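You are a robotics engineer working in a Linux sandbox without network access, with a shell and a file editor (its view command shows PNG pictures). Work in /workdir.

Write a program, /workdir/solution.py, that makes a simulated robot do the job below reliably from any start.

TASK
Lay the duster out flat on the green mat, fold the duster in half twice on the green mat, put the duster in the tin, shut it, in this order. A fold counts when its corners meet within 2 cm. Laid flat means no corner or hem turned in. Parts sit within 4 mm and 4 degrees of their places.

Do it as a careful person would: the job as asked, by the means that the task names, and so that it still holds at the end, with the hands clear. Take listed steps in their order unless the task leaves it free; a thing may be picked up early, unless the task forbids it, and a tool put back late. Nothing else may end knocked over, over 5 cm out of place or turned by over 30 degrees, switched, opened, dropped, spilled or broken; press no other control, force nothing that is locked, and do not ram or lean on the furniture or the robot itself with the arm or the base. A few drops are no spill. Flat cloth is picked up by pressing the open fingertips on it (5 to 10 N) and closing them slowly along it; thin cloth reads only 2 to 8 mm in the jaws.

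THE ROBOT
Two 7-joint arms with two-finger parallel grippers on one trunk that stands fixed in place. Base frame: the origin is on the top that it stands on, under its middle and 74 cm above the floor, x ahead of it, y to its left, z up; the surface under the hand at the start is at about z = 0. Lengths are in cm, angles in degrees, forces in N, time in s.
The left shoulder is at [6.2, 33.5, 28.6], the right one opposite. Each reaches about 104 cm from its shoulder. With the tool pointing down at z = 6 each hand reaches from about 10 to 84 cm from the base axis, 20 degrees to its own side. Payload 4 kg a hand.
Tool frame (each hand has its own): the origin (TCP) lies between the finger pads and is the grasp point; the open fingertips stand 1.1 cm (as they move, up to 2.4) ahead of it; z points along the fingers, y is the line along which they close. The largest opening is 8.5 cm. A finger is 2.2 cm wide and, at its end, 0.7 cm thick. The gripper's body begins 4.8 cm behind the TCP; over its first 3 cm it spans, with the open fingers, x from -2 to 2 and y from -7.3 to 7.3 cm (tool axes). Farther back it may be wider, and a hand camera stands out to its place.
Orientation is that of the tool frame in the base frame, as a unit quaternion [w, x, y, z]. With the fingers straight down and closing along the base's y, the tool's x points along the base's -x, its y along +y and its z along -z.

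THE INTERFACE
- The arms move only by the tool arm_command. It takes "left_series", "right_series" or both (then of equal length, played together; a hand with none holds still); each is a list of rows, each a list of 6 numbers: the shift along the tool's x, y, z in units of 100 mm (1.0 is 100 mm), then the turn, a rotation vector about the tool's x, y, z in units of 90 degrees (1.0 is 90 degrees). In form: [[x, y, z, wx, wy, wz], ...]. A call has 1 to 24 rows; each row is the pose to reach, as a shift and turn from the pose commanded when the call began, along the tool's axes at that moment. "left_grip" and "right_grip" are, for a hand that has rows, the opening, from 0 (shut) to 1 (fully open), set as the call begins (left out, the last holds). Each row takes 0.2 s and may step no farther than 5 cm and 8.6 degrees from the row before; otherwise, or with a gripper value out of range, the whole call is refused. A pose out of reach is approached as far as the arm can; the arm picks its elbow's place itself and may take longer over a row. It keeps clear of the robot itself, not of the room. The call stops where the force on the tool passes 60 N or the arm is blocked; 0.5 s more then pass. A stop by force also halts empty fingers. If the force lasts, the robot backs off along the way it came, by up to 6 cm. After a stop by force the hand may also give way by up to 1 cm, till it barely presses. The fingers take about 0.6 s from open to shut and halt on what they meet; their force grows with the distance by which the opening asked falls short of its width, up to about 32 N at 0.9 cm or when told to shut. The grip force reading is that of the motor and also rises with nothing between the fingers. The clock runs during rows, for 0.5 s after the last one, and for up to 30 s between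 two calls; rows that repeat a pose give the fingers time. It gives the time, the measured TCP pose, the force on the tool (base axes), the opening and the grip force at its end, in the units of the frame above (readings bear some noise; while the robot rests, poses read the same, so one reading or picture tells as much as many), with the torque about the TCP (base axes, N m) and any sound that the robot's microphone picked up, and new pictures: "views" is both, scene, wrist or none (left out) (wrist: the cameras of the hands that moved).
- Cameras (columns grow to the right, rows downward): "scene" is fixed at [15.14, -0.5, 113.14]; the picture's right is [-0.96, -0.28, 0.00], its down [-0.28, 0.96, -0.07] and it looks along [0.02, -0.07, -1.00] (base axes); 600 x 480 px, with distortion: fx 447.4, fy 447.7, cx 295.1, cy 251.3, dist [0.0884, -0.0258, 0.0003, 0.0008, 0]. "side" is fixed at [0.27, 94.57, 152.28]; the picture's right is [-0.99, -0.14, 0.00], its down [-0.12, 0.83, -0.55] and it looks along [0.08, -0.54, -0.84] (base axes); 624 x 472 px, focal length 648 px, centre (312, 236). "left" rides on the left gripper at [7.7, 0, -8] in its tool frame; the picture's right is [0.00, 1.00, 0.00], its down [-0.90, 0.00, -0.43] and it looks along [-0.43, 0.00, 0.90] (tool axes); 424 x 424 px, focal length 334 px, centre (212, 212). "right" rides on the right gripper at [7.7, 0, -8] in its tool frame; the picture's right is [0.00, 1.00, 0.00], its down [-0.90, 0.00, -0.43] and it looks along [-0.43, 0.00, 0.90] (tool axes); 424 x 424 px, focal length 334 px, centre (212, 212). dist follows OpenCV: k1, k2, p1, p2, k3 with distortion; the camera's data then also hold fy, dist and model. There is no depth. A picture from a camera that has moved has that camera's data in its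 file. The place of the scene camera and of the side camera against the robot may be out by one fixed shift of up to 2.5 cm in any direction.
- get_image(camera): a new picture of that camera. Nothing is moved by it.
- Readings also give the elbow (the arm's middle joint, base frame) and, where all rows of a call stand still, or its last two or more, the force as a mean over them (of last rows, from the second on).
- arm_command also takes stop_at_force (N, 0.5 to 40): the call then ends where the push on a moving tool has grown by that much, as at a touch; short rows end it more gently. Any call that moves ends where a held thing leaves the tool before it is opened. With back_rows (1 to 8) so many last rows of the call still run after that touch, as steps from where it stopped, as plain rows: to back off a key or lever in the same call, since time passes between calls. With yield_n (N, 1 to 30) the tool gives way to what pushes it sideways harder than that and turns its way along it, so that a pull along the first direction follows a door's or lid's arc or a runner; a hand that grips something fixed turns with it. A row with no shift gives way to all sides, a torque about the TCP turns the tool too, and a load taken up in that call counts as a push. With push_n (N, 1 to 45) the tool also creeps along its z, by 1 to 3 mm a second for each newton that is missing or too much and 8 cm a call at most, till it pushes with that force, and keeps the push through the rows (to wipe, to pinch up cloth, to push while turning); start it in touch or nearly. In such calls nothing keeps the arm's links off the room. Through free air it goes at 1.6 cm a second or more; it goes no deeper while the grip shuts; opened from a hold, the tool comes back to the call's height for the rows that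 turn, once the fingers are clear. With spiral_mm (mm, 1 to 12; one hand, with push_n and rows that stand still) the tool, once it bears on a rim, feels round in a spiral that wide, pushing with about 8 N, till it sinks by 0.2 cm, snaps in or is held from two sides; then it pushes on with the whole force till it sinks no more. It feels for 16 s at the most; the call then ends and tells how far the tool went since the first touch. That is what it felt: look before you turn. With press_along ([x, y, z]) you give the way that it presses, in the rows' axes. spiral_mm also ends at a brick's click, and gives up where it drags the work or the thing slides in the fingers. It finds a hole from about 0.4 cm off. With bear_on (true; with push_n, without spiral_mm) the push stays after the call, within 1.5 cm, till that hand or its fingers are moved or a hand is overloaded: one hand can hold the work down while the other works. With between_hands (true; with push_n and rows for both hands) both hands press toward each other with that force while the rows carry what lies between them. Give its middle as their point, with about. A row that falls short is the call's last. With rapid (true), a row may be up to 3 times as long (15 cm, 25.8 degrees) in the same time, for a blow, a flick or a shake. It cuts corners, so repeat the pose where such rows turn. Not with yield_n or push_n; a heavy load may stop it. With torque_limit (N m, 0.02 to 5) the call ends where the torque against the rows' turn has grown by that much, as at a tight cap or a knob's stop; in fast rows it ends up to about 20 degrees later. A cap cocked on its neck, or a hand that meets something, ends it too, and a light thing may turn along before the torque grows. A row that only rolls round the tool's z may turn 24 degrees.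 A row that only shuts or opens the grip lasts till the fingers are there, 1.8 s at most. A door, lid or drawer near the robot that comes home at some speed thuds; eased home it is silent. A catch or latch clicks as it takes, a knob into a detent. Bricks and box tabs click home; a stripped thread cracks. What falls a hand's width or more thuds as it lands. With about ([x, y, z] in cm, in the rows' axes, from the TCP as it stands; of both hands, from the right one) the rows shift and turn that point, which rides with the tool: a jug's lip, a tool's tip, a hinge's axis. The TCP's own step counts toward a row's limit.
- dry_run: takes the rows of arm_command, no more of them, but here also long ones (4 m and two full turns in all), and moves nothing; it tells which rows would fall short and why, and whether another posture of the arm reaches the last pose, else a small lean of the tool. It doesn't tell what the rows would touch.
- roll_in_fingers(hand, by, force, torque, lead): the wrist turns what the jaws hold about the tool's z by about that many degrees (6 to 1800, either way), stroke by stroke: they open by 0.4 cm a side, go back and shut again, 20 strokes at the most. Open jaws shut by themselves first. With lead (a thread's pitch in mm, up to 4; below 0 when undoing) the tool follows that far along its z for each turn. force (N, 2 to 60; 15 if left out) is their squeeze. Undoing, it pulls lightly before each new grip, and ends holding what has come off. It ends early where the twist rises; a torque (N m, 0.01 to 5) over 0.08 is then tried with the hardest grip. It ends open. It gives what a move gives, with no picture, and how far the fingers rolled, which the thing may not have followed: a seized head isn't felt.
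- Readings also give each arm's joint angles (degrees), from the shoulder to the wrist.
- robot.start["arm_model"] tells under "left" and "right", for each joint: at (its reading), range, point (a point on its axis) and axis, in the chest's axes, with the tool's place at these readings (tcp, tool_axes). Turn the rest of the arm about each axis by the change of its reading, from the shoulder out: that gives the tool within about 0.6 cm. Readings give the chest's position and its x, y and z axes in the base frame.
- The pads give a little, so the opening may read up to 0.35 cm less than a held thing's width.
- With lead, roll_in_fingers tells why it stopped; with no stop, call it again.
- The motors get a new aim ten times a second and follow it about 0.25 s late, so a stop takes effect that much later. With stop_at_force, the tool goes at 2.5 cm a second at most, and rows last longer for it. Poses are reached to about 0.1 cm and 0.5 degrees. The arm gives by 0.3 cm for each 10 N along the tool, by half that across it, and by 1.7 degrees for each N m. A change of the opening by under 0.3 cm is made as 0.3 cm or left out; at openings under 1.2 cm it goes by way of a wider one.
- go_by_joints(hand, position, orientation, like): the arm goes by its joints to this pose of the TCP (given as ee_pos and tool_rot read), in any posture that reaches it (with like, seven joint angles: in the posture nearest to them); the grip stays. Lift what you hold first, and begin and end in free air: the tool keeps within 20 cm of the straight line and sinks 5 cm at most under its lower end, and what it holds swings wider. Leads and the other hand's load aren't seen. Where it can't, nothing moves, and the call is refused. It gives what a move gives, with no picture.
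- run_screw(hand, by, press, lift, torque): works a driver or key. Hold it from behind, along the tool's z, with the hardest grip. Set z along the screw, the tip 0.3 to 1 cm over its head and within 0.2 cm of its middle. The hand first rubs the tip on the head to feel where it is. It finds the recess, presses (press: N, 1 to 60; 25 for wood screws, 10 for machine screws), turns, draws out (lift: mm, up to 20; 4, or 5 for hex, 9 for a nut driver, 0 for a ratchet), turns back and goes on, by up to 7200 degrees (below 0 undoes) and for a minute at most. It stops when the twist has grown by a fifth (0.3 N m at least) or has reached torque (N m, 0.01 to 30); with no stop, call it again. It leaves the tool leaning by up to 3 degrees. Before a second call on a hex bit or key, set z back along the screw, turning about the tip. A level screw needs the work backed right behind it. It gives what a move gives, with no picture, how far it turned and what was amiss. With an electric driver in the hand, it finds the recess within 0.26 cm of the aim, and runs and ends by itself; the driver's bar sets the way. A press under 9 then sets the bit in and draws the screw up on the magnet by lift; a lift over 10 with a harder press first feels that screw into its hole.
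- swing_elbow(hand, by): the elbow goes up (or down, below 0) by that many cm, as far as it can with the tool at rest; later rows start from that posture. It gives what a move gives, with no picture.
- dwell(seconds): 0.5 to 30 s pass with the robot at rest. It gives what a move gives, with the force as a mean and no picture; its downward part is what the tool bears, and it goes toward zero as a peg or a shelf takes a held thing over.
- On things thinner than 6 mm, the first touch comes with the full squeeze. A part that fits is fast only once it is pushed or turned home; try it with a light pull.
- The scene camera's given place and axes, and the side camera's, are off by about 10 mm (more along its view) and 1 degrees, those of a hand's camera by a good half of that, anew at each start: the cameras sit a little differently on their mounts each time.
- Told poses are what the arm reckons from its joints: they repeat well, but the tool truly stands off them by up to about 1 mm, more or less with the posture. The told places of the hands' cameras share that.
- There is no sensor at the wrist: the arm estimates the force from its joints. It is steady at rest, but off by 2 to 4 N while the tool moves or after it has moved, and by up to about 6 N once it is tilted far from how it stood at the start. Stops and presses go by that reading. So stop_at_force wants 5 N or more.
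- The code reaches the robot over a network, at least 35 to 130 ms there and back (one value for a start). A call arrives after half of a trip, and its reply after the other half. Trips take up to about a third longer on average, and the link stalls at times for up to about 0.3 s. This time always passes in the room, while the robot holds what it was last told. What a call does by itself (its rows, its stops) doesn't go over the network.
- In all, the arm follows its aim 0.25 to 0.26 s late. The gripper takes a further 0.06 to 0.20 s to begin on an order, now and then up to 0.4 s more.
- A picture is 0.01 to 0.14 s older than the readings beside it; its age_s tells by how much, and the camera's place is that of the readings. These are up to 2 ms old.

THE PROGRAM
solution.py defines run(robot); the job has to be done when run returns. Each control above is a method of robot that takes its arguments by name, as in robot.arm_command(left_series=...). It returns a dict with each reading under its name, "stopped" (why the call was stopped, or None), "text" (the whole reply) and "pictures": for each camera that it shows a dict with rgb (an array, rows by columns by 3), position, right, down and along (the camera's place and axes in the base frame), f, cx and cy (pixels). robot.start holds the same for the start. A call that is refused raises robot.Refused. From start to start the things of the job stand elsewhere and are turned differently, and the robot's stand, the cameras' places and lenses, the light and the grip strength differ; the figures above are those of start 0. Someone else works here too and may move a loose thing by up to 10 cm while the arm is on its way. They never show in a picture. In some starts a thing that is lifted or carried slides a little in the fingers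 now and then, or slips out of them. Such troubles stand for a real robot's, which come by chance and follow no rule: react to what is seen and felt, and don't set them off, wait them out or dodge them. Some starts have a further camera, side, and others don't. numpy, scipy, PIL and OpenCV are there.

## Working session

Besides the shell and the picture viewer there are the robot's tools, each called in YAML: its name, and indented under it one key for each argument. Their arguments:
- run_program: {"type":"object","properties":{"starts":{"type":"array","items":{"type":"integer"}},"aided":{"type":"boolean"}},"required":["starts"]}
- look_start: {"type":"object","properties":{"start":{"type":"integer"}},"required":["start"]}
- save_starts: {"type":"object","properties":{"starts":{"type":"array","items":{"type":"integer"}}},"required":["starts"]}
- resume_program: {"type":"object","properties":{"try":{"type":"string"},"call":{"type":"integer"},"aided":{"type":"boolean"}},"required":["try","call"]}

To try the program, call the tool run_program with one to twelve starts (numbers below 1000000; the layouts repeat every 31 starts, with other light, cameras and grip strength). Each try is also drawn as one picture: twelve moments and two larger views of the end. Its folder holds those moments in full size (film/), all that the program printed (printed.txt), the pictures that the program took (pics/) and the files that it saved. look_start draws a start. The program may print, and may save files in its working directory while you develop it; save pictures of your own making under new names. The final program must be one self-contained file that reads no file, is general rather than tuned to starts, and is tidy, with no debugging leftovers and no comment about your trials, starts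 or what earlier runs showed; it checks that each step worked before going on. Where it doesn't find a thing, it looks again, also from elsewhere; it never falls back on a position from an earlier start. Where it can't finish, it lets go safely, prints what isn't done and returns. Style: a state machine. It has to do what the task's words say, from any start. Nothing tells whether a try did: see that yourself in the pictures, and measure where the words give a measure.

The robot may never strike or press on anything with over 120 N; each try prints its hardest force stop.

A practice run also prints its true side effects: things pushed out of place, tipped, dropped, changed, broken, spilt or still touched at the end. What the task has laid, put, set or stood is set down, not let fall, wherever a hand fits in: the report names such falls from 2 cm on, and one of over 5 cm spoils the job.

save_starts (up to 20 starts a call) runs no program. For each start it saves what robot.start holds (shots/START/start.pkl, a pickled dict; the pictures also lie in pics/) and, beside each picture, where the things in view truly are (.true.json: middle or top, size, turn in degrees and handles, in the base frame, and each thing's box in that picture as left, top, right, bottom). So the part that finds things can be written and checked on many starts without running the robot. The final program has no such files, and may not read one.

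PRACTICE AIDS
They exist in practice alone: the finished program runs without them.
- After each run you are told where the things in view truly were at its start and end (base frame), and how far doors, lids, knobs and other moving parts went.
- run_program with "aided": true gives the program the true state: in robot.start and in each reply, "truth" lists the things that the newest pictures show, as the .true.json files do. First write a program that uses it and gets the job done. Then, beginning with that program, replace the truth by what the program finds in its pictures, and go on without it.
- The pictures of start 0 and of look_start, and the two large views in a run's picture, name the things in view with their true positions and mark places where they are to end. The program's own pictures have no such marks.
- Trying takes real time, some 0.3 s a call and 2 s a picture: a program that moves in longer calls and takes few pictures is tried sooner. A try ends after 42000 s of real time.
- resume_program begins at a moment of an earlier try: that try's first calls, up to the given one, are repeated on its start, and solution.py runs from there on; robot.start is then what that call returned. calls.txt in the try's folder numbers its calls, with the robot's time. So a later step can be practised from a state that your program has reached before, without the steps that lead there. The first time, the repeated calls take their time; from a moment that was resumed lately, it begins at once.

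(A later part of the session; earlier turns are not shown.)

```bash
            cramped = max(2 - room_for(hand, ends, self.arms.boxes).max(), 0)
            cost[poses[:, 3] == yaw] += max(roll - 145, 0)**2 / 100 + cramped**2 / 2
        return poses[cost.argsort()], np.sort(cost)

    def nearer_hand(self, tip, pinch, later, rather):
        """The hand that can best work alone at a tip, its pose there and the cost of that."""
        best = {hand: [column[0] for column in self.options(hand, tip, pinch, later)] for hand in HANDS}
        hand = min(HANDS, key=lambda h: best[h][1] + 2 * (h != rather))
        return hand, *best[hand]

    def hover(self, hand, p, opening):
        """Takes the hand over pose p, with its camera nearly above the fingertips' place, and looks."""
        over = np.array([p + pose(-back * unit(p[3]), 11, 0) for back in (5, 2.5, 0)])
        room = room_for(hand, over, self.arms.boxes, self.arms.balls(OTHER[hand]))
        self.arms.travel(hand, over[np.minimum(room, 1.5).argmax()], grip={hand: opening})
        return Outline([self.eyes.snap(hand, close=True)], p[:2], 9)

    def take(self, hand, p, tip, pinch, outline):
        """Looks again at a tip of the outline and pinches the cloth there."""
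        for attempt in range(3):
            close = self.hover(hand, p, pinch.opening)
            again = close.tip_near(tip.place, 2.5) if tip.quality > 0 else None
            if again is not None:
                p = p + pose(again.place - tip.place, 0, 0)
                tip = again
            elif attempt == 0 and close.differs(outline):
                raise Trouble("the duster is not where it was")
            if self.arms.pinch(hand, p + pose(0.4 * attempt * unit(tip.inward), 0, 0), pinch.opening, pinch.push + attempt):
                return
            self.arms.move({hand: p + 6 * UP}, grip={hand: pinch.opening})
        raise Trouble("the duster does not come into the fingers")

    def carry(self, routes, **options):
        """Moves hands that hold the duster, and makes sure that they still do."""
        arrived = self.arms.glide(routes, fixed_end=False, step=2.5, **options)
        if not all(self.arms.holds(hand) for hand in routes):
            raise Trouble("the duster slipped out of the fingers")
        if not arrived:
            raise Trouble("the hands were stopped on their way")

    def let_go(self, hand):
        """Sets held cloth down, spreads it with the opening fingers and lifts the hand."""
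        p, push = self.arms.where(hand), 4 + np.clip(self.arms.force(hand)[2], -1, 4)
        self.arms.touch(hand, p - UP * (p[2] + 0.4))
        self.arms.press(hand, [self.arms.where(hand)] * 4, push, grip={hand: 4.0})
        self.lift(hand)

    def lift(self, *hands):
        self.arms.glide({hand: self.arms.where(hand) + 10 * UP for hand in hands}, fixed_end=False)


class Pair:
    """Both hands holding the duster, on a line that runs from the right hand to the left."""

    def __init__(self, hands, tips, pinch, later):
        """Plans the grips; later holds, by hand, the (place, turn) pairs that it is to go on to."""
        self.hands, self.arms, self.tips, self.pinch = hands, hands.arms, tips, pinch
        self.along = nearest(heading(tips["left"].place - tips["right"].place), 45)
        self.apart = np.clip(2 * (20 - dist(tips["left"].place, tips["right"].place)), 0, 12)
        (lefts, left_cost), (rights, right_cost) = (hands.options(h, tips[h], pinch, later[h]) for h in HANDS)
        i, k = np.indices((12, 12)).reshape(2, -1)
        leaning = rights[k] + pose((0, 0), 0, 0, self.apart, self.along + 180)
        gaps = ball_gap(arm_balls("left", lefts[i]), arm_balls("right", leaning))
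        cost = left_cost[i] + right_cost[k] + 2 * np.maximum(1.5 - gaps, 0)**2
        self.cost, self.poses = cost.min(), {"left": lefts[i[cost.argmin()]], "right": rights[k[cost.argmin()]]}

    def take(self, outline):
        arms = self.arms
        self.hands.scene.park("left")
        self.hands.take("right", self.poses["right"], self.tips["right"], self.pinch, outline)
        slack = 0.6 * self.pinch.beside * unit(self.along)
        self.hands.carry({"right": arms.where("right") + pose(slack, 0.4, 0, self.apart, self.along + 180)})
        self.hands.take("left", self.poses["left"], self.tips["left"], self.pinch, outline)
        left, right = (arms.where(hand) for hand in HANDS)
        self.middle, self.span = (left + right)[:2] / 2, dist(left[:2], right[:2])
        self.along = nearest(heading((left - right)[:2]), self.along)
        self.yaws = {"left": left[3] - self.along, "right": right[3] - self.along}

    def routes(self, stops):
        """Poses for stops of (middle, height, heading of the line, lean to its left)."""
        return {hand: [pose(middle + side * self.span / 2 * unit(along), z, along + self.yaws[hand], lean, along + 90)
                       + pose((0, 0), 0, 0, side * self.apart, along) for middle, z, along, lean in stops]
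                for hand, side in (("left", 1), ("right", -1))}

    def go(self, stops):
        self.hands.carry(self.routes(stops))
        self.middle, _, self.along, _ = stops[-1]

    def stretch(self, span):
        """Draws the hands apart to a span, or less where the cloth comes taut."""
        if span > self.span + 0.5:
            goal = self.arms.where("left") + pose((span - self.span) * unit(self.along), 0, 0)
            taut = not self.arms.move({"left": goal}, step=0.35, stop_at_force=5)
            span = dist(*(self.arms.where(hand)[:2] for hand in HANDS)) - 1.2 * taut
        self.span, self.apart = span, self.apart * (span < 18)

    def release(self, ahead, aside=0.0):
        """Opens the fingers a little, strokes the freed edge to the line's left and lifts the hands."""
        self.arms.hold(HANDS, 3, grip=dict.fromkeys(HANDS, 2.3))
        if ahead:
            self.arms.glide({hand: self.arms.where(hand) + pose(ahead * unit(self.along + 90) + side * aside * unit(self.along), 0, 0)
                             for hand, side in (("left", 1), ("right", -1))}, fixed_end=False, step=1.2)
        self.hands.lift(*HANDS)
E
cat > dev/flat.py <<'E'


# ---------------------------------------------------------------- laying flat

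POSTS = (((6, 33), 4.7), ((0, 0), 5.4), ((6, -33), 4.7))
# Cloth that is laid face down leaves the fingers forward, and its edge ends so far ahead of them.
FLOP = 5.9
HEM_SPAN = 23.5
# Distance before the end, offset to the side away from the robot, and height, on the way down.
LAY_PATH = ((29, 3, 31), (25, 3, 26), (17, 2.5, 19), (8.5, 1, 11), (2.5, 0, 5), (0, 0, 2.2))
# Places against the mat's middle, each with the height at which hanging cloth passes it.
DRAG_PATH = (((6, -22), 38), ((9, -10), 25), ((15, 1), 13), ((16.5, 13), 1.2))


def spare(sheet, mat):
    """How far (cm) a sheet lies inside the mat and off the robot's feet."""
    feet = [sheet.outside(np.array(centre)) - radius for centre, radius in POSTS]
    return min(0.5 - mat.outside(sheet.corners()).max(), *feet)


def resting_place(sheet, mat):
    """The place on the mat that has room for a sheet and takes the least turning."""
    def cost(v):
        room = min(spare(Rect(v[:2], v[2], sheet.size), mat), 1.5)
        return ((v[2] - sheet.yaw) / 40)**2 + dist(v[:2], sheet.centre) / 200 - room

    starts = [np.r_[mat.centre, sheet.yaw + turn] for turn in (-30, 0, 30)]
    fits = [minimize(cost, v, method="Nelder-Mead", options={"initial_simplex": v + np.eye(4, 3) * 3, "xatol": 0.05})
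            for v in starts]
    v = min(fits, key=lambda fit: fit.fun).x
    return Rect(v[:2], v[2], sheet.size)


class Spreader:
    """Opens the duster and places it on the mat."""

    def __init__(self, hands):
        self.hands, self.arms, self.scene = hands, hands.arms, hands.scene

    def trail(self, hand, inward, hanging):
        """Draws the cloth that one hand holds over the mat, so that it trails behind and opens."""
        start = self.arms.where(hand)
        route, place, facing = [start + UP * (max(38 - start[2], 0) if hanging else 0.4)], start[:2], inward
        for spot, z in DRAG_PATH[0 if hanging else 1:]:
            spot = self.scene.mat.at(*spot)
            facing = nearest(heading(place - spot) if len(route) > hanging else self.scene.mat.yaw - 105, facing)
            yaw = start[3] + facing - inward
            route.append(pose(spot, z if hanging else 1.2, yaw + np.clip(roll_excess(hand, spot, yaw), -180, 180)))
            place = spot
        self.hands.carry({hand: route})
        self.hands.let_go(hand)

    def drag(self, outline, attempt):
        """Takes the duster by one point and trails it: flat where it lies before the mat, else hanging."""
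        mat, tin = self.scene.mat, self.scene.tin
        way = unit(mat.yaw + 75)
        tips = outline.tips + [outline.farthest(heading(way) + turn) for turn in (0, -90, 180, 90)]
        hanging = attempt > 1 or (outline.centre - mat.centre) @ way > -15 or tin.outside(outline.rim).min() < 0.5
        if tin.outside(outline.centre) < 0:
            tips = [Tip(tin.centre - ON_TOP.depth * unit(tin.yaw), tin.yaw, 0)]
            self.scene.mind(self.scene.lid)
        plans = []
        for tip in tips:
            later = [(mat.at(*DRAG_PATH[-1][0]), nearest(mat.yaw - 97 - tip.inward, 0))]
            hand, p, cost = self.hands.nearer_hand(tip, ON_TOP, later, "left")
            plans.append((cost - 3 * tip.quality - (0 if hanging else tip.place @ way), hand, p, tip))
        plans.sort(key=lambda plan: plan[0])
        _, hand, p, tip = plans[attempt % 2 if hanging and len(plans) > 1 else 0]
        self.scene.park(OTHER[hand])
        self.hands.take(hand, p, tip, ON_TOP, outline)
        self.trail(hand, tip.inward, hanging)
        self.scene.mind(tin, self.scene.lid)
        self.scene.duster = mat.at(11, -2)

    def plan_lay(self, outline, least):
        """The best pair of tips to lift the duster by, with the place to lay it; None if there is none."""
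        mat, best = self.scene.mat, None
        for right, left in product(outline.tips, repeat=2):
            line = left.place - right.place
            along = nearest(heading(line), 45)
            if not (12 < np.linalg.norm(line) < SIDE + 2 and -45 < along < 125):
                continue
            askew = nearest(right.inward - along - 45, 0), nearest(left.inward - along - 135, 0)
            merit = (right.quality + 0.1) * (left.quality + 0.1) * np.exp(-np.sum(np.square(askew)) / 60**2)
            if merit < least:
                continue
            sure = min(right.quality, left.quality) > 0.6
            sheet = Rect(mat.at(2.8, -1.6) if sure else mat.at(10, -4), mat.yaw + 10, SIDE)
            later = {hand: [(sheet.at(side * HEM_SPAN / 2, SIDE / 2 - FLOP + 2), sheet.yaw - along - skew)]
                     for hand, side, skew in zip(("right", "left"), (-1, 1), askew)}
            pair = Pair(self.hands, {"left": left, "right": right}, ROUND_CORNER, later)
            merit *= np.exp(-pair.cost / 8)
            if pair.cost < 12 and (best is None or merit > best[0]):
                best = merit, pair, sheet
        return best and best[1:]

    def lay(self, outline, pair, sheet):
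        """Lifts the duster by two tips till it hangs, and lays it down with its upper face below."""
        pair.take(outline)
        pair.go([(pair.middle, 5, pair.along, 0)])
        for hand, square in (("right", 45), ("left", 135)):
            pair.yaws[hand] += nearest(square + pair.along - pair.tips[hand].inward, 0)
        pair.span = min(pair.span, HEM_SPAN)
        stops = [(sheet.at(aside, SIDE / 2 - FLOP - before), z, sheet.yaw, 0) for before, aside, z in LAY_PATH]
        pair.go([(pair.middle, 20, pair.along, 0), (stops[0][0], 34, sheet.yaw, 0)])
        pair.stretch(HEM_SPAN)
        pair.go(stops[:1])
        pair.go(stops[1:])
        pair.release(3.5, 1.5)
        self.scene.duster = sheet.centre

    def tug(self, outline, sheet, tips):
        """Slides the corner that lies farthest inside its place out to it, under the pressing fingertips."""
        arms, goal = self.arms, resting_place(sheet, self.scene.mat)
        outward = np.array([unit(goal.yaw + 45 + 90 * k) for k in range(4)])
        wanted = goal.corners() - [tip.place for tip in tips]
        k = ((wanted * outward).sum(1) + 0.5 * np.linalg.norm(wanted, axis=1)).argmax()
        end, turn = goal.corners()[k] - PRESSING.depth * outward[k], goal.yaw - sheet.yaw
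        tip = Tip(tips[k].place, sheet.yaw + 225 + 90 * k, 0)
        hand, p, _ = self.hands.nearer_hand(tip, PRESSING, [(end, turn)], "right")
        self.scene.park(OTHER[hand])
        if self.hands.hover(hand, p, PRESSING.opening).differs(outline):
            raise Trouble("the duster is not where it was")
        push = arms.bear_on(hand, p, PRESSING.opening, PRESSING.push) + PRESSING.push
        rows = arms.steer({hand: turned(arms.where(hand), end, turn)}, fixed_end=False)
        arms.press(hand, arms.trace(rows, 1.8, 6)[hand], push)
        self.hands.lift(hand)
        self.scene.duster = goal.centre
E
cat > dev/fold.py <<'E'


# ---------------------------------------------------------------- folding

# Distance before the end, height and lean of the hands while they lay the hanging halves down.
DRAPE_PATH = ((18, 15, 15), (14, 11.5, 15), (7, 5.5, 20), (0, 1.0, 25))
# Share of the way and height of the hands while they turn one half over onto the other.
FLIP_PATH = ((0.08, 4.5), (0.3, 9), (0.57, 11), (0.81, 8.5), (0.95, 4.8), (1, 2.2))
FOLD_AHEAD = 1.8
MAT_BORDER = 2.2


def fold_by_draping(hands, outline, tips):
    """Lifts the flat duster along its middle line and lays the hanging halves down together."""
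    mat = hands.scene.mat
    corners = np.array([tip.place for tip in tips])
    near, *_, far = sorted((corners + np.roll(corners, 1, 0)) / 2, key=lambda middle: middle @ unit(mat.yaw))
    along = heading(far - near)
    end = np.array([mat.size[0] / 2 - MAT_BORDER - FOLD_AHEAD, MAT_BORDER + (SIDE - mat.size[1]) / 2])
    later = {hand: [(mat.at(*end + [0, side * SIDE / 2]), mat.yaw + 90 - along)] for hand, side in zip(HANDS, (1, -1))}
    pair = Pair(hands, {"right": Tip(near, along, 0), "left": Tip(far, along + 180, 0)}, AT_HEM, later)
    pair.take(outline)
    pair.go([(pair.middle, 15, pair.along, 0), (mat.at(*end - [9, 0]), 15, mat.yaw + 50, -5)])
    pair.go([(mat.at(*end - [before, 0]), z, mat.yaw + 90, -lean) for before, z, lean in DRAPE_PATH])
    pair.release(0)
    hands.scene.duster = mat.at(*end - [5, 0])


def fold_by_flipping(hands, outline, strip):
    """Takes one end of the folded duster by its corners and turns it over onto the other end."""
    far_left, far_right, right, left = outline.corner_tips(strip)
    ways = {"left": far_left.place - left.place, "right": far_right.place - right.place}
    ways = {hand: way * (1 - (FLOP + 1) / np.linalg.norm(way)) for hand, way in ways.items()}
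    tips = {"left": left, "right": right}
    pair = Pair(hands, tips, ROUND_CORNER, {hand: [(tips[hand].place + ways[hand], 0)] for hand in HANDS})
    pair.take(outline)
    start, way = pair.middle - 0.3 * unit(pair.along), (ways["left"] + ways["right"]) / 2
    pair.go([(start + share * way, z, pair.along, 0) for share, z in FLIP_PATH])
    pair.release(3.5, 0.5)
    hands.scene.duster = strip.at(0, SIDE / 4)
E
cat > dev/tin.py <<'E'


# ---------------------------------------------------------------- the tin

# Place along the tin and height of the hands while they lay the hanging packet into it.
STOW_PATH = ((-4, 17.5), (-6.8, 15), (-6.5, 12.5), (-2, 9.5), (2.5, 6), (5.4, 3.6))
KNOB_GRIP = 1.7
SEATED = 3.8


def parking_place(tin, lid, mat):
    """The nearest place for the tin that leaves room for spreading the duster, with its cost."""
    clear = [Rect(mat.at(5, -2), mat.yaw, mat.size + [10, 12]), Rect(mat.at(0, -30), mat.yaw, (28, 24))]

    def overlap(box, other):
        return max(1 - min(other.outside(box.rim()).min(), box.outside(other.corners()).min()), 0)

    def cost(box):
        between = Rect((box.centre + tin.centre) / 2, (box.yaw + tin.yaw) / 2, TIN_SIDE)
        return (dist(box.centre, tin.centre) + abs(box.yaw - tin.yaw) / 10 + 12 * sum(overlap(box, zone) for zone in clear)
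                + 200 * sum(overlap(box, solid) for solid in (lid, *ROOM[:2])) + 200 * overlap(between, lid)
                + 3 * max(dist(box.centre, SHOULDER["left"][:2]) - 72, 0))

    shifts = product(range(-6, 25, 2), range(-26, 9, 2), (0, nearest(mat.yaw - tin.yaw, 0, 90)))
    best = min((Rect(tin.centre + [x, y], tin.yaw + turn, TIN_SIDE, TIN_HEIGHT) for x, y, turn in shifts), key=cost)
    return best, cost(tin) - cost(best)


def move_tin(arms, scene, goal):
    """Takes the tin by a wall and sets it down at goal."""
    hand, tin = "right", scene.tin
    turn, reach = goal.yaw - tin.yaw, (TIN_SIDE - TIN_WALL) / 2
    out = tin.yaw + np.repeat([0, 90, 180, 270], 2)
    poses = unwound(hand, [pose(tin.centre + reach * unit(a), 2.2, a + side) for a, side in zip(out, [90, -90] * 4)])
    ends = np.array([turned(p, goal.centre + reach * unit(a + turn), turn) for a, p in zip(out, poses)])
    room = np.minimum(room_for(hand, poses, ROOM), room_for(hand, ends, ROOM))
    best = (np.minimum(room, 5) - abs(poses[:, 3] - arms.where(hand)[3]) / 200).argmax()
    p, end = poses[best], ends[best]
    arms.travel(hand, p + 8 * UP, grip={hand: 3.6})
    before = tin.centre
    scene.follow(tin, [scene.eyes.snap(hand)])
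    if dist(tin.centre, before) > 1.0:
        return
    if arms.move({hand: p}, step=1.0, stop_at_force=8):
        arms.hold([hand], 2, grip={hand: 0})
    if arms.holds(hand):
        arms.move({hand: [p + 1.2 * UP, end + 1.2 * UP]}, step=1.5, turn=5)
        arms.touch(hand, arms.where(hand) - 1.6 * UP, 6)
        tin.centre, tin.yaw = tin.centre + arms.where(hand)[:2] - p[:2] + (goal.centre - end[:2]) - (tin.centre - p[:2]), goal.yaw
    arms.hold([hand], 2, grip={hand: 3.0})
    arms.move({hand: arms.where(hand) + 9 * UP})


def stow_packet(hands, outline, packet):
    """Lifts the folded duster by the ends of its last fold and lays it into the tin."""
    arms, scene, tin = hands.arms, hands.scene, hands.scene.tin
    *_, right, left = outline.corner_tips(packet)
    tips, plans = {"left": left, "right": right}, []
    for yaw in nearest(tin.yaw + np.arange(0, 360, 90), 60):
        goal = Rect(tin.centre, yaw, TIN_SIDE)
        later = {hand: [(goal.at(side * 5.7, -STOW_PATH[-1][0]), yaw - packet.yaw)] for hand, side in zip(HANDS, (1, -1))}
        pair = Pair(hands, tips, ROUND_PACKET, later)
        plans.append((pair.cost + ((yaw - 70) / 45)**2, yaw, pair))
    _, yaw, pair = min(plans, key=lambda plan: plan[0])
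    pair.take(outline)
    pair.go([(pair.middle + 3 * unit(pair.along + 90), 9, pair.along, 0),
             (pair.middle + 6 * unit(pair.along + 90), 22, pair.along, 0),
             (tin.centre + 4 * unit(yaw + 90), 22, yaw, 0)])
    scene.follow(tin, [hands.eyes.snap(hand) for hand in HANDS])
    yaw = nearest(tin.yaw, yaw, 90)
    scene.mind(scene.lid)
    scene.duster = tin.centre
    pair.go([(tin.centre + ahead * unit(yaw - 90), z, yaw, 0) for ahead, z in ((-4, 22), *STOW_PATH)])
    pair.release(0)
    scene.mind(tin, scene.lid)


def lies_in_tin(sights, tin):
    """Whether the duster is seen inside the tin, with nothing of it on or over the rim."""
    chart = Chart(sights, "yellow", tin.centre, 16, 0.15, z=TIN_HEIGHT, blue_hides=False)
    depth = tin.outside(chart.xy[chart.mask])
    inside, over = ((depth < -TIN_WALL).sum() * chart.cell**2, (depth > -TIN_WALL / 2).sum() * chart.cell**2)
    return inside > 80 and over < 0.6


def put_lid_on(arms, scene):
    """Takes the lid by its knob and presses it onto the tin; True if it went home."""
    tin, lid = scene.tin, scene.lid
    turn = nearest(tin.yaw - lid.yaw, 0, 90)
    yaws, leans = np.array(list(product(range(0, 360, 15), range(-20, 21, 5)))).T
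    heights = lid.top - LID_HEIGHT + KNOB_GRIP + 1.1 * np.sin(np.radians(abs(leans)))
    plans = []
    for hand in HANDS:
        poses = unwound(hand, [pose(lid.centre, z, yaw, lean, yaw) for z, yaw, lean in zip(heights, yaws, leans)])
        ends = np.array([turned(p, tin.centre, turn) for p in poses]) + SEATED * UP
        room = np.min([room_for(hand, q, ROOM) for q in (poses, (poses + ends) / 2, ends)], axis=0)
        cost = (2 * np.maximum(2 - room, 0)**2 + (leans / 10)**2 + 3 * (hand == "left")
                + abs(poses[:, 3] - arms.where(hand)[3]) / 200)
        plans.append((cost.min(), hand, poses[cost.argmin()]))
    _, hand, p = min(plans, key=lambda plan: plan[0])
    scene.park(OTHER[hand])
    arms.travel(hand, p + 10 * UP, grip={hand: 5.0})
    before = lid.centre
    scene.follow(lid, [scene.eyes.snap(hand)])
    if dist(lid.centre, before) > 1.0:
        return False
    arms.move({hand: p + 2.5 * UP})
    if not arms.touch(hand, p, 6):
        arms.hold([hand], 2, grip={hand: 0})
    home = False
    if arms.holds(hand) and arms.width(hand) > 2:
        p = arms.where(hand)
        seat = turned(p, tin.centre, turn) + (SEATED + LID_HEIGHT - lid.top) * UP
        home = seat_lid(arms, hand, p, seat)
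        lid.centre, lid.yaw, lid.top = (tin.centre, tin.yaw, SEATED + LID_HEIGHT) if home else (lid.centre, lid.yaw, lid.top)
    arms.hold([hand], 2, grip={hand: 5.0})
    arms.move({hand: arms.where(hand) + 8 * UP})
    return home


def seat_lid(arms, hand, start, seat):
    """Carries the held lid to its seat and presses it home; if it does not go in, takes it back."""
    over, lifted = seat + 2.6 * UP, start + UP * (seat[2] + 2.6 - start[2])
    if not arms.move({hand: [lifted, over]}, step=2.5, turn=5) or arms.width(hand) < 2:
        return False
    zero = np.clip(arms.force(hand)[2], -4, 4)
    arms.touch(hand, seat - 0.6 * UP, 6)
    for options in ({}, {"spiral_mm": 5}):
        arms.press(hand, [arms.where(hand)] * 5, zero + 15, **options)
        if arms.where(hand)[2] < seat[2] + 0.3:
            return True
    arms.move({hand: [over, lifted, start + UP]}, step=2.5, turn=5)
    arms.touch(hand, start - 0.6 * UP, 6)
    return False
E
cat > dev/main.py <<'E'


# ---------------------------------------------------------------- the job

MOST_STEPS = 48
FOLDED = SIDE / 2 + 0.2
LEFT_TO_DO = {"find_things": 0, "make_room": 0, "spread": 0, "fold_once": 1, "fold_twice": 1, "stow": 2, "check_tin": 2, "shut": 3}
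STEPS = ("laying the duster flat on the mat", "folding it twice", "putting it in the tin", "shutting the tin")


class Job:
    """The state machine. Each state looks whether the step before it has worked, acts, and names the next."""

    def __init__(self, robot):
        self.robot, self.arms = robot, Arms(robot)
        self.eyes = Eyes(robot, self.arms)
        self.scene = Scene(self.arms, self.eyes)
        self.hands = Hands(self.arms, self.eyes, self.scene)
        self.spreader = Spreader(self.hands)
        self.tin_moves = self.drags = self.lays = self.tugs = 0
        self.tangled = False
        self.flat = None

    def run(self):
        state = "find_things"
        for _ in range(MOST_STEPS):
            try:
                if state != "find_things" and self.scene.tin is None:
                    self.scene.find_boxes()
                state = getattr(self, state)()
            except (Trouble, self.robot.Refused) as trouble:
                print(f"{state}: {trouble}")
                self.let_go()
                state = "spread" if state == "fold_once" else state
            if state == "done":
                return
        print("Not done:", ", ".join(STEPS[LEFT_TO_DO[state]:]))

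    def let_go(self):
        """Sets down whatever the hands still hold and takes them clear."""
        arms = self.arms
        try:
            for hand in HANDS:
                if not arms.holds(hand):
                    arms.hold([hand], 1, grip={hand: max(arms.width(hand), 2.5)})
                    if arms.where(hand)[2] < 8:
                        self.hands.lift(hand)
            holding = [hand for hand in HANDS if arms.holds(hand)]
            if len(holding) == 1 and arms.where(holding[0])[2] > 8 and arms.width(holding[0]) < 2:
                self.scene.park(OTHER[holding[0]])
                self.spreader.trail(holding[0], self.scene.mat.yaw - 105, hanging=True)
            elif holding:
                arms.move({hand: arms.where(hand) * (1 - UP) + 1.5 * UP for hand in holding}, step=0.5, stop_at_force=5)
                arms.hold(holding, 2, grip={hand: arms.width(hand) + 2.2 for hand in holding})
                self.hands.lift(*holding)
        except (Trouble, self.robot.Refused):
            arms.hold(HANDS, 2, grip=dict.fromkeys(HANDS, 4.0))
        self.scene.mind(*(box for box in (self.scene.tin, self.scene.lid) if box))

    def start_over(self):
        self.tangled, self.drags, self.lays, self.tugs = True, 0, 0, 0
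        return "spread"

    def find_things(self):
        self.arms.set_posture("right", PARK["right"])
        self.scene.find_mat()
        self.scene.find_boxes()
        return "make_room"

    def make_room(self):
        scene = self.scene
        scene.measure(scene.tin, views=1)
        goal, gain = parking_place(scene.tin, scene.lid, scene.mat)
        if gain < 12 or self.tin_moves > 2:
            return "spread"
        self.tin_moves += 1
        move_tin(self.arms, scene, goal)
        return "make_room"

    def spread(self):
        outline = self.scene.find_duster()
        sheet = outline.fit((SIDE, SIDE))
        tips = outline.corner_tips(sheet)
        share, (short, over) = outline.area / SIDE**2, outline.misfit(sheet)
        patient = self.tugs < 6
        if share > (0.965 if patient else 0.94) and short < 1.3 and spare(sheet, self.scene.mat) > (-0.7 if patient else -1.5):
            self.flat = outline, tips
            return "fold_once"
        if share > 0.86 and short < 3.5 and self.tugs < 8:
            self.tugs += 1
            self.spreader.tug(outline, sheet, tips)
            return "spread"
        self.tugs = 0
        plan = None if self.tangled or self.lays > 2 else self.spreader.plan_lay(outline, 0.02 if self.drags else 0.2)
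        if plan and outline.centre[1] > self.scene.mat.centre[1] - 22:
            self.lays += 1
            self.spreader.lay(outline, *plan)
        else:
            self.tangled, self.drags, self.lays = False, self.drags + 1, 0
            self.spreader.drag(outline, self.drags - 1)
        return "spread"

    def fold_once(self):
        self.tugs = 0
        fold_by_draping(self.hands, *self.flat)
        return "fold_twice"

    def folded_shape(self, outline, length):
        """The rectangle that the duster fills when folded to a length, or None where its corners do not meet."""
        shape = outline.fit((FOLDED, length))
        short, over = outline.misfit(shape)
        return shape if short < 2.2 and over < 1.5 else None

    def fold_twice(self):
        outline = self.scene.find_duster()
        strip = self.folded_shape(outline, SIDE)
        if strip is None or self.scene.mat.outside(strip.corners()).max() > 1.5:
            return self.start_over()
        fold_by_flipping(self.hands, outline, Rect(strip.centre, nearest(strip.yaw, self.scene.mat.yaw, 180), strip.size))
        return "stow"

    def stow(self):
        self.scene.measure(self.scene.tin, views=1)
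        outline = self.scene.find_duster()
        packet = self.folded_shape(outline, FOLDED)
        if packet is None:
            return self.start_over()
        stow_packet(self.hands, outline, packet.facing(self.scene.mat.yaw))
        return "check_tin"

    def check_tin(self):
        sights = self.scene.measure(self.scene.tin)
        return "shut" if lies_in_tin(sights, self.scene.tin) else self.start_over()

    def shut(self):
        scene = self.scene
        scene.measure(scene.lid)
        if put_lid_on(self.arms, scene):
            scene.measure(scene.lid, views=1)
            if dist(scene.lid.centre, scene.tin.centre) < 1.0:
                return "done"
        return "check_tin"


def run(robot):
    Job(robot).run()
E
python3 - <<'E'
import re
s=open('/workdir/dev/core.py').read()
s=s.replace('''    def corners(self):''','''    def facing(self, yaw):
        """The same rectangle, with its first axis the one nearest to yaw."""
        quarters = round((nearest(self.yaw, yaw, 90) - self.yaw) / 90)
        return Rect(self.centre, self.yaw + 90 * quarters, np.roll(self.size, quarters), self.top)

    def corners(self):''')
s=s.replace('''def joint_margin(hand, poses):''','''def roll_excess(hand, xy, yaw):
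    """By how much an upright hand's yaw has to change for its last joint to stay well within range."""
    roll = posture(hand, pose(xy, 10, yaw))[0][0, 6]
    return roll - np.clip(roll, -155, 155)


def joint_margin(hand, poses):''')
open('/workdir/dev/core.py','w').write(s)
s=open('/workdir/dev/flat.py').read()
s=s.replace("np.clip(roll_excess(hand, spot, yaw), -180, 180)","roll_excess(hand, spot, yaw)")
open('/workdir/dev/flat.py','w').write(s)
s=open('/workdir/dev/hands.py').read()
s=s.replace('''            roll = abs(posture(hand, ends[-1])[0][0, 6])
''','').replace("max(roll - 145, 0)**2 / 100","(roll_excess(hand, xy, yaw + turn) / 8)**2")
open('/workdir/dev/hands.py','w').write(s)
s=open('/workdir/dev/sight.py').read()
s=s.replace('''    def sample(self, points, colour):''','''    def sample(self, points, colour, blue_hides):''').replace('''        if colour == "yellow":
''','''        if colour == "yellow" and blue_hides:
''').replace("cell, z=0.3):\n        self.cell","cell, z=0.3, blue_hides=True):\n        self.cell").replace("s.sample(points, colour)","s.sample(points, colour, blue_hides)")
s=s.replace('''for colour in ("blue", "yellow"))''','''for colour in ("blue", "yellow"))''').replace("Chart(sights, colour, centre, reach + side, 0.5, z=2.0)","Chart(sights, colour, centre, reach + side, 0.5, 2.0, False)")
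old=s[s.index("\n    def open_rim"):s.index("\n\ndef bounding")]
s=s.replace(old,"")
open('/workdir/dev/sight.py','w').write(s)
s=open('/workdir/dev/cloth.py').read()
s=s.replace('''    def differs(self, earlier):''','''    def corner_tips(self, rect):
        """The tips at a rectangle's corners; where there is none, the outline's nearest point stands in."""
        tips = []
        for k, corner in enumerate(rect.corners()):
            tip = self.tip_near(corner, 3.5)
            place = tip.place if tip else self.rim[np.linalg.norm(self.rim - corner, axis=1).argmin()]
            tips.append(Tip(place, rect.yaw + 225 + 90 * k, tip.quality + 0.01 if tip else 0))
        return tips

    def farthest(self, direction):
        """The point of the outline that lies farthest in a direction."""
        place = self.rim[(self.rim @ unit(direction)).argmax()]
        return Tip(place, heading(self.centre - place), 0)

    def misfit(self, rect):
        """How far (cm) the outline falls short of a rectangle at the most, and how far it juts out of it."""
        gaps = rect.outside(self.rim[self.open])
        return -gaps.min(initial=0), gaps.max(initial=0)

    def differs(self, earlier):''')
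s=s.replace("    def __init__(self, place, inward, quality, index=0):\n        self.place, self.inward, self.quality, self.index = place, inward, quality, index","    def __init__(self, place, inward, quality):\n        self.place, self.inward, self.quality = place, inward, quality").replace("quality, i))","quality))")
s=s.replace("        rim, half = self.rim[self.open][::3], np.asarray(size) / 2","        rim, half = self.rim[self.open | (self.open.sum() < 30)][::3], np.asarray(size) / 2")
open('/workdir/dev/cloth.py','w').write(s)
E
cat > mk.sh <<'E'
cd /workdir/dev; cat core.py sight.py cloth.py arms.py eyes.py scene.py hands.py flat.py fold.py tin.py main.py > ../final.py
if [ -n "$1" ]; then cat ../final.py spy.py x3.py $1.py > ../solution.py; else cp ../final.py ../solution.py; fi; cd ..; python3 -m py_compile solution.py
E
```

```text
(no output)
```

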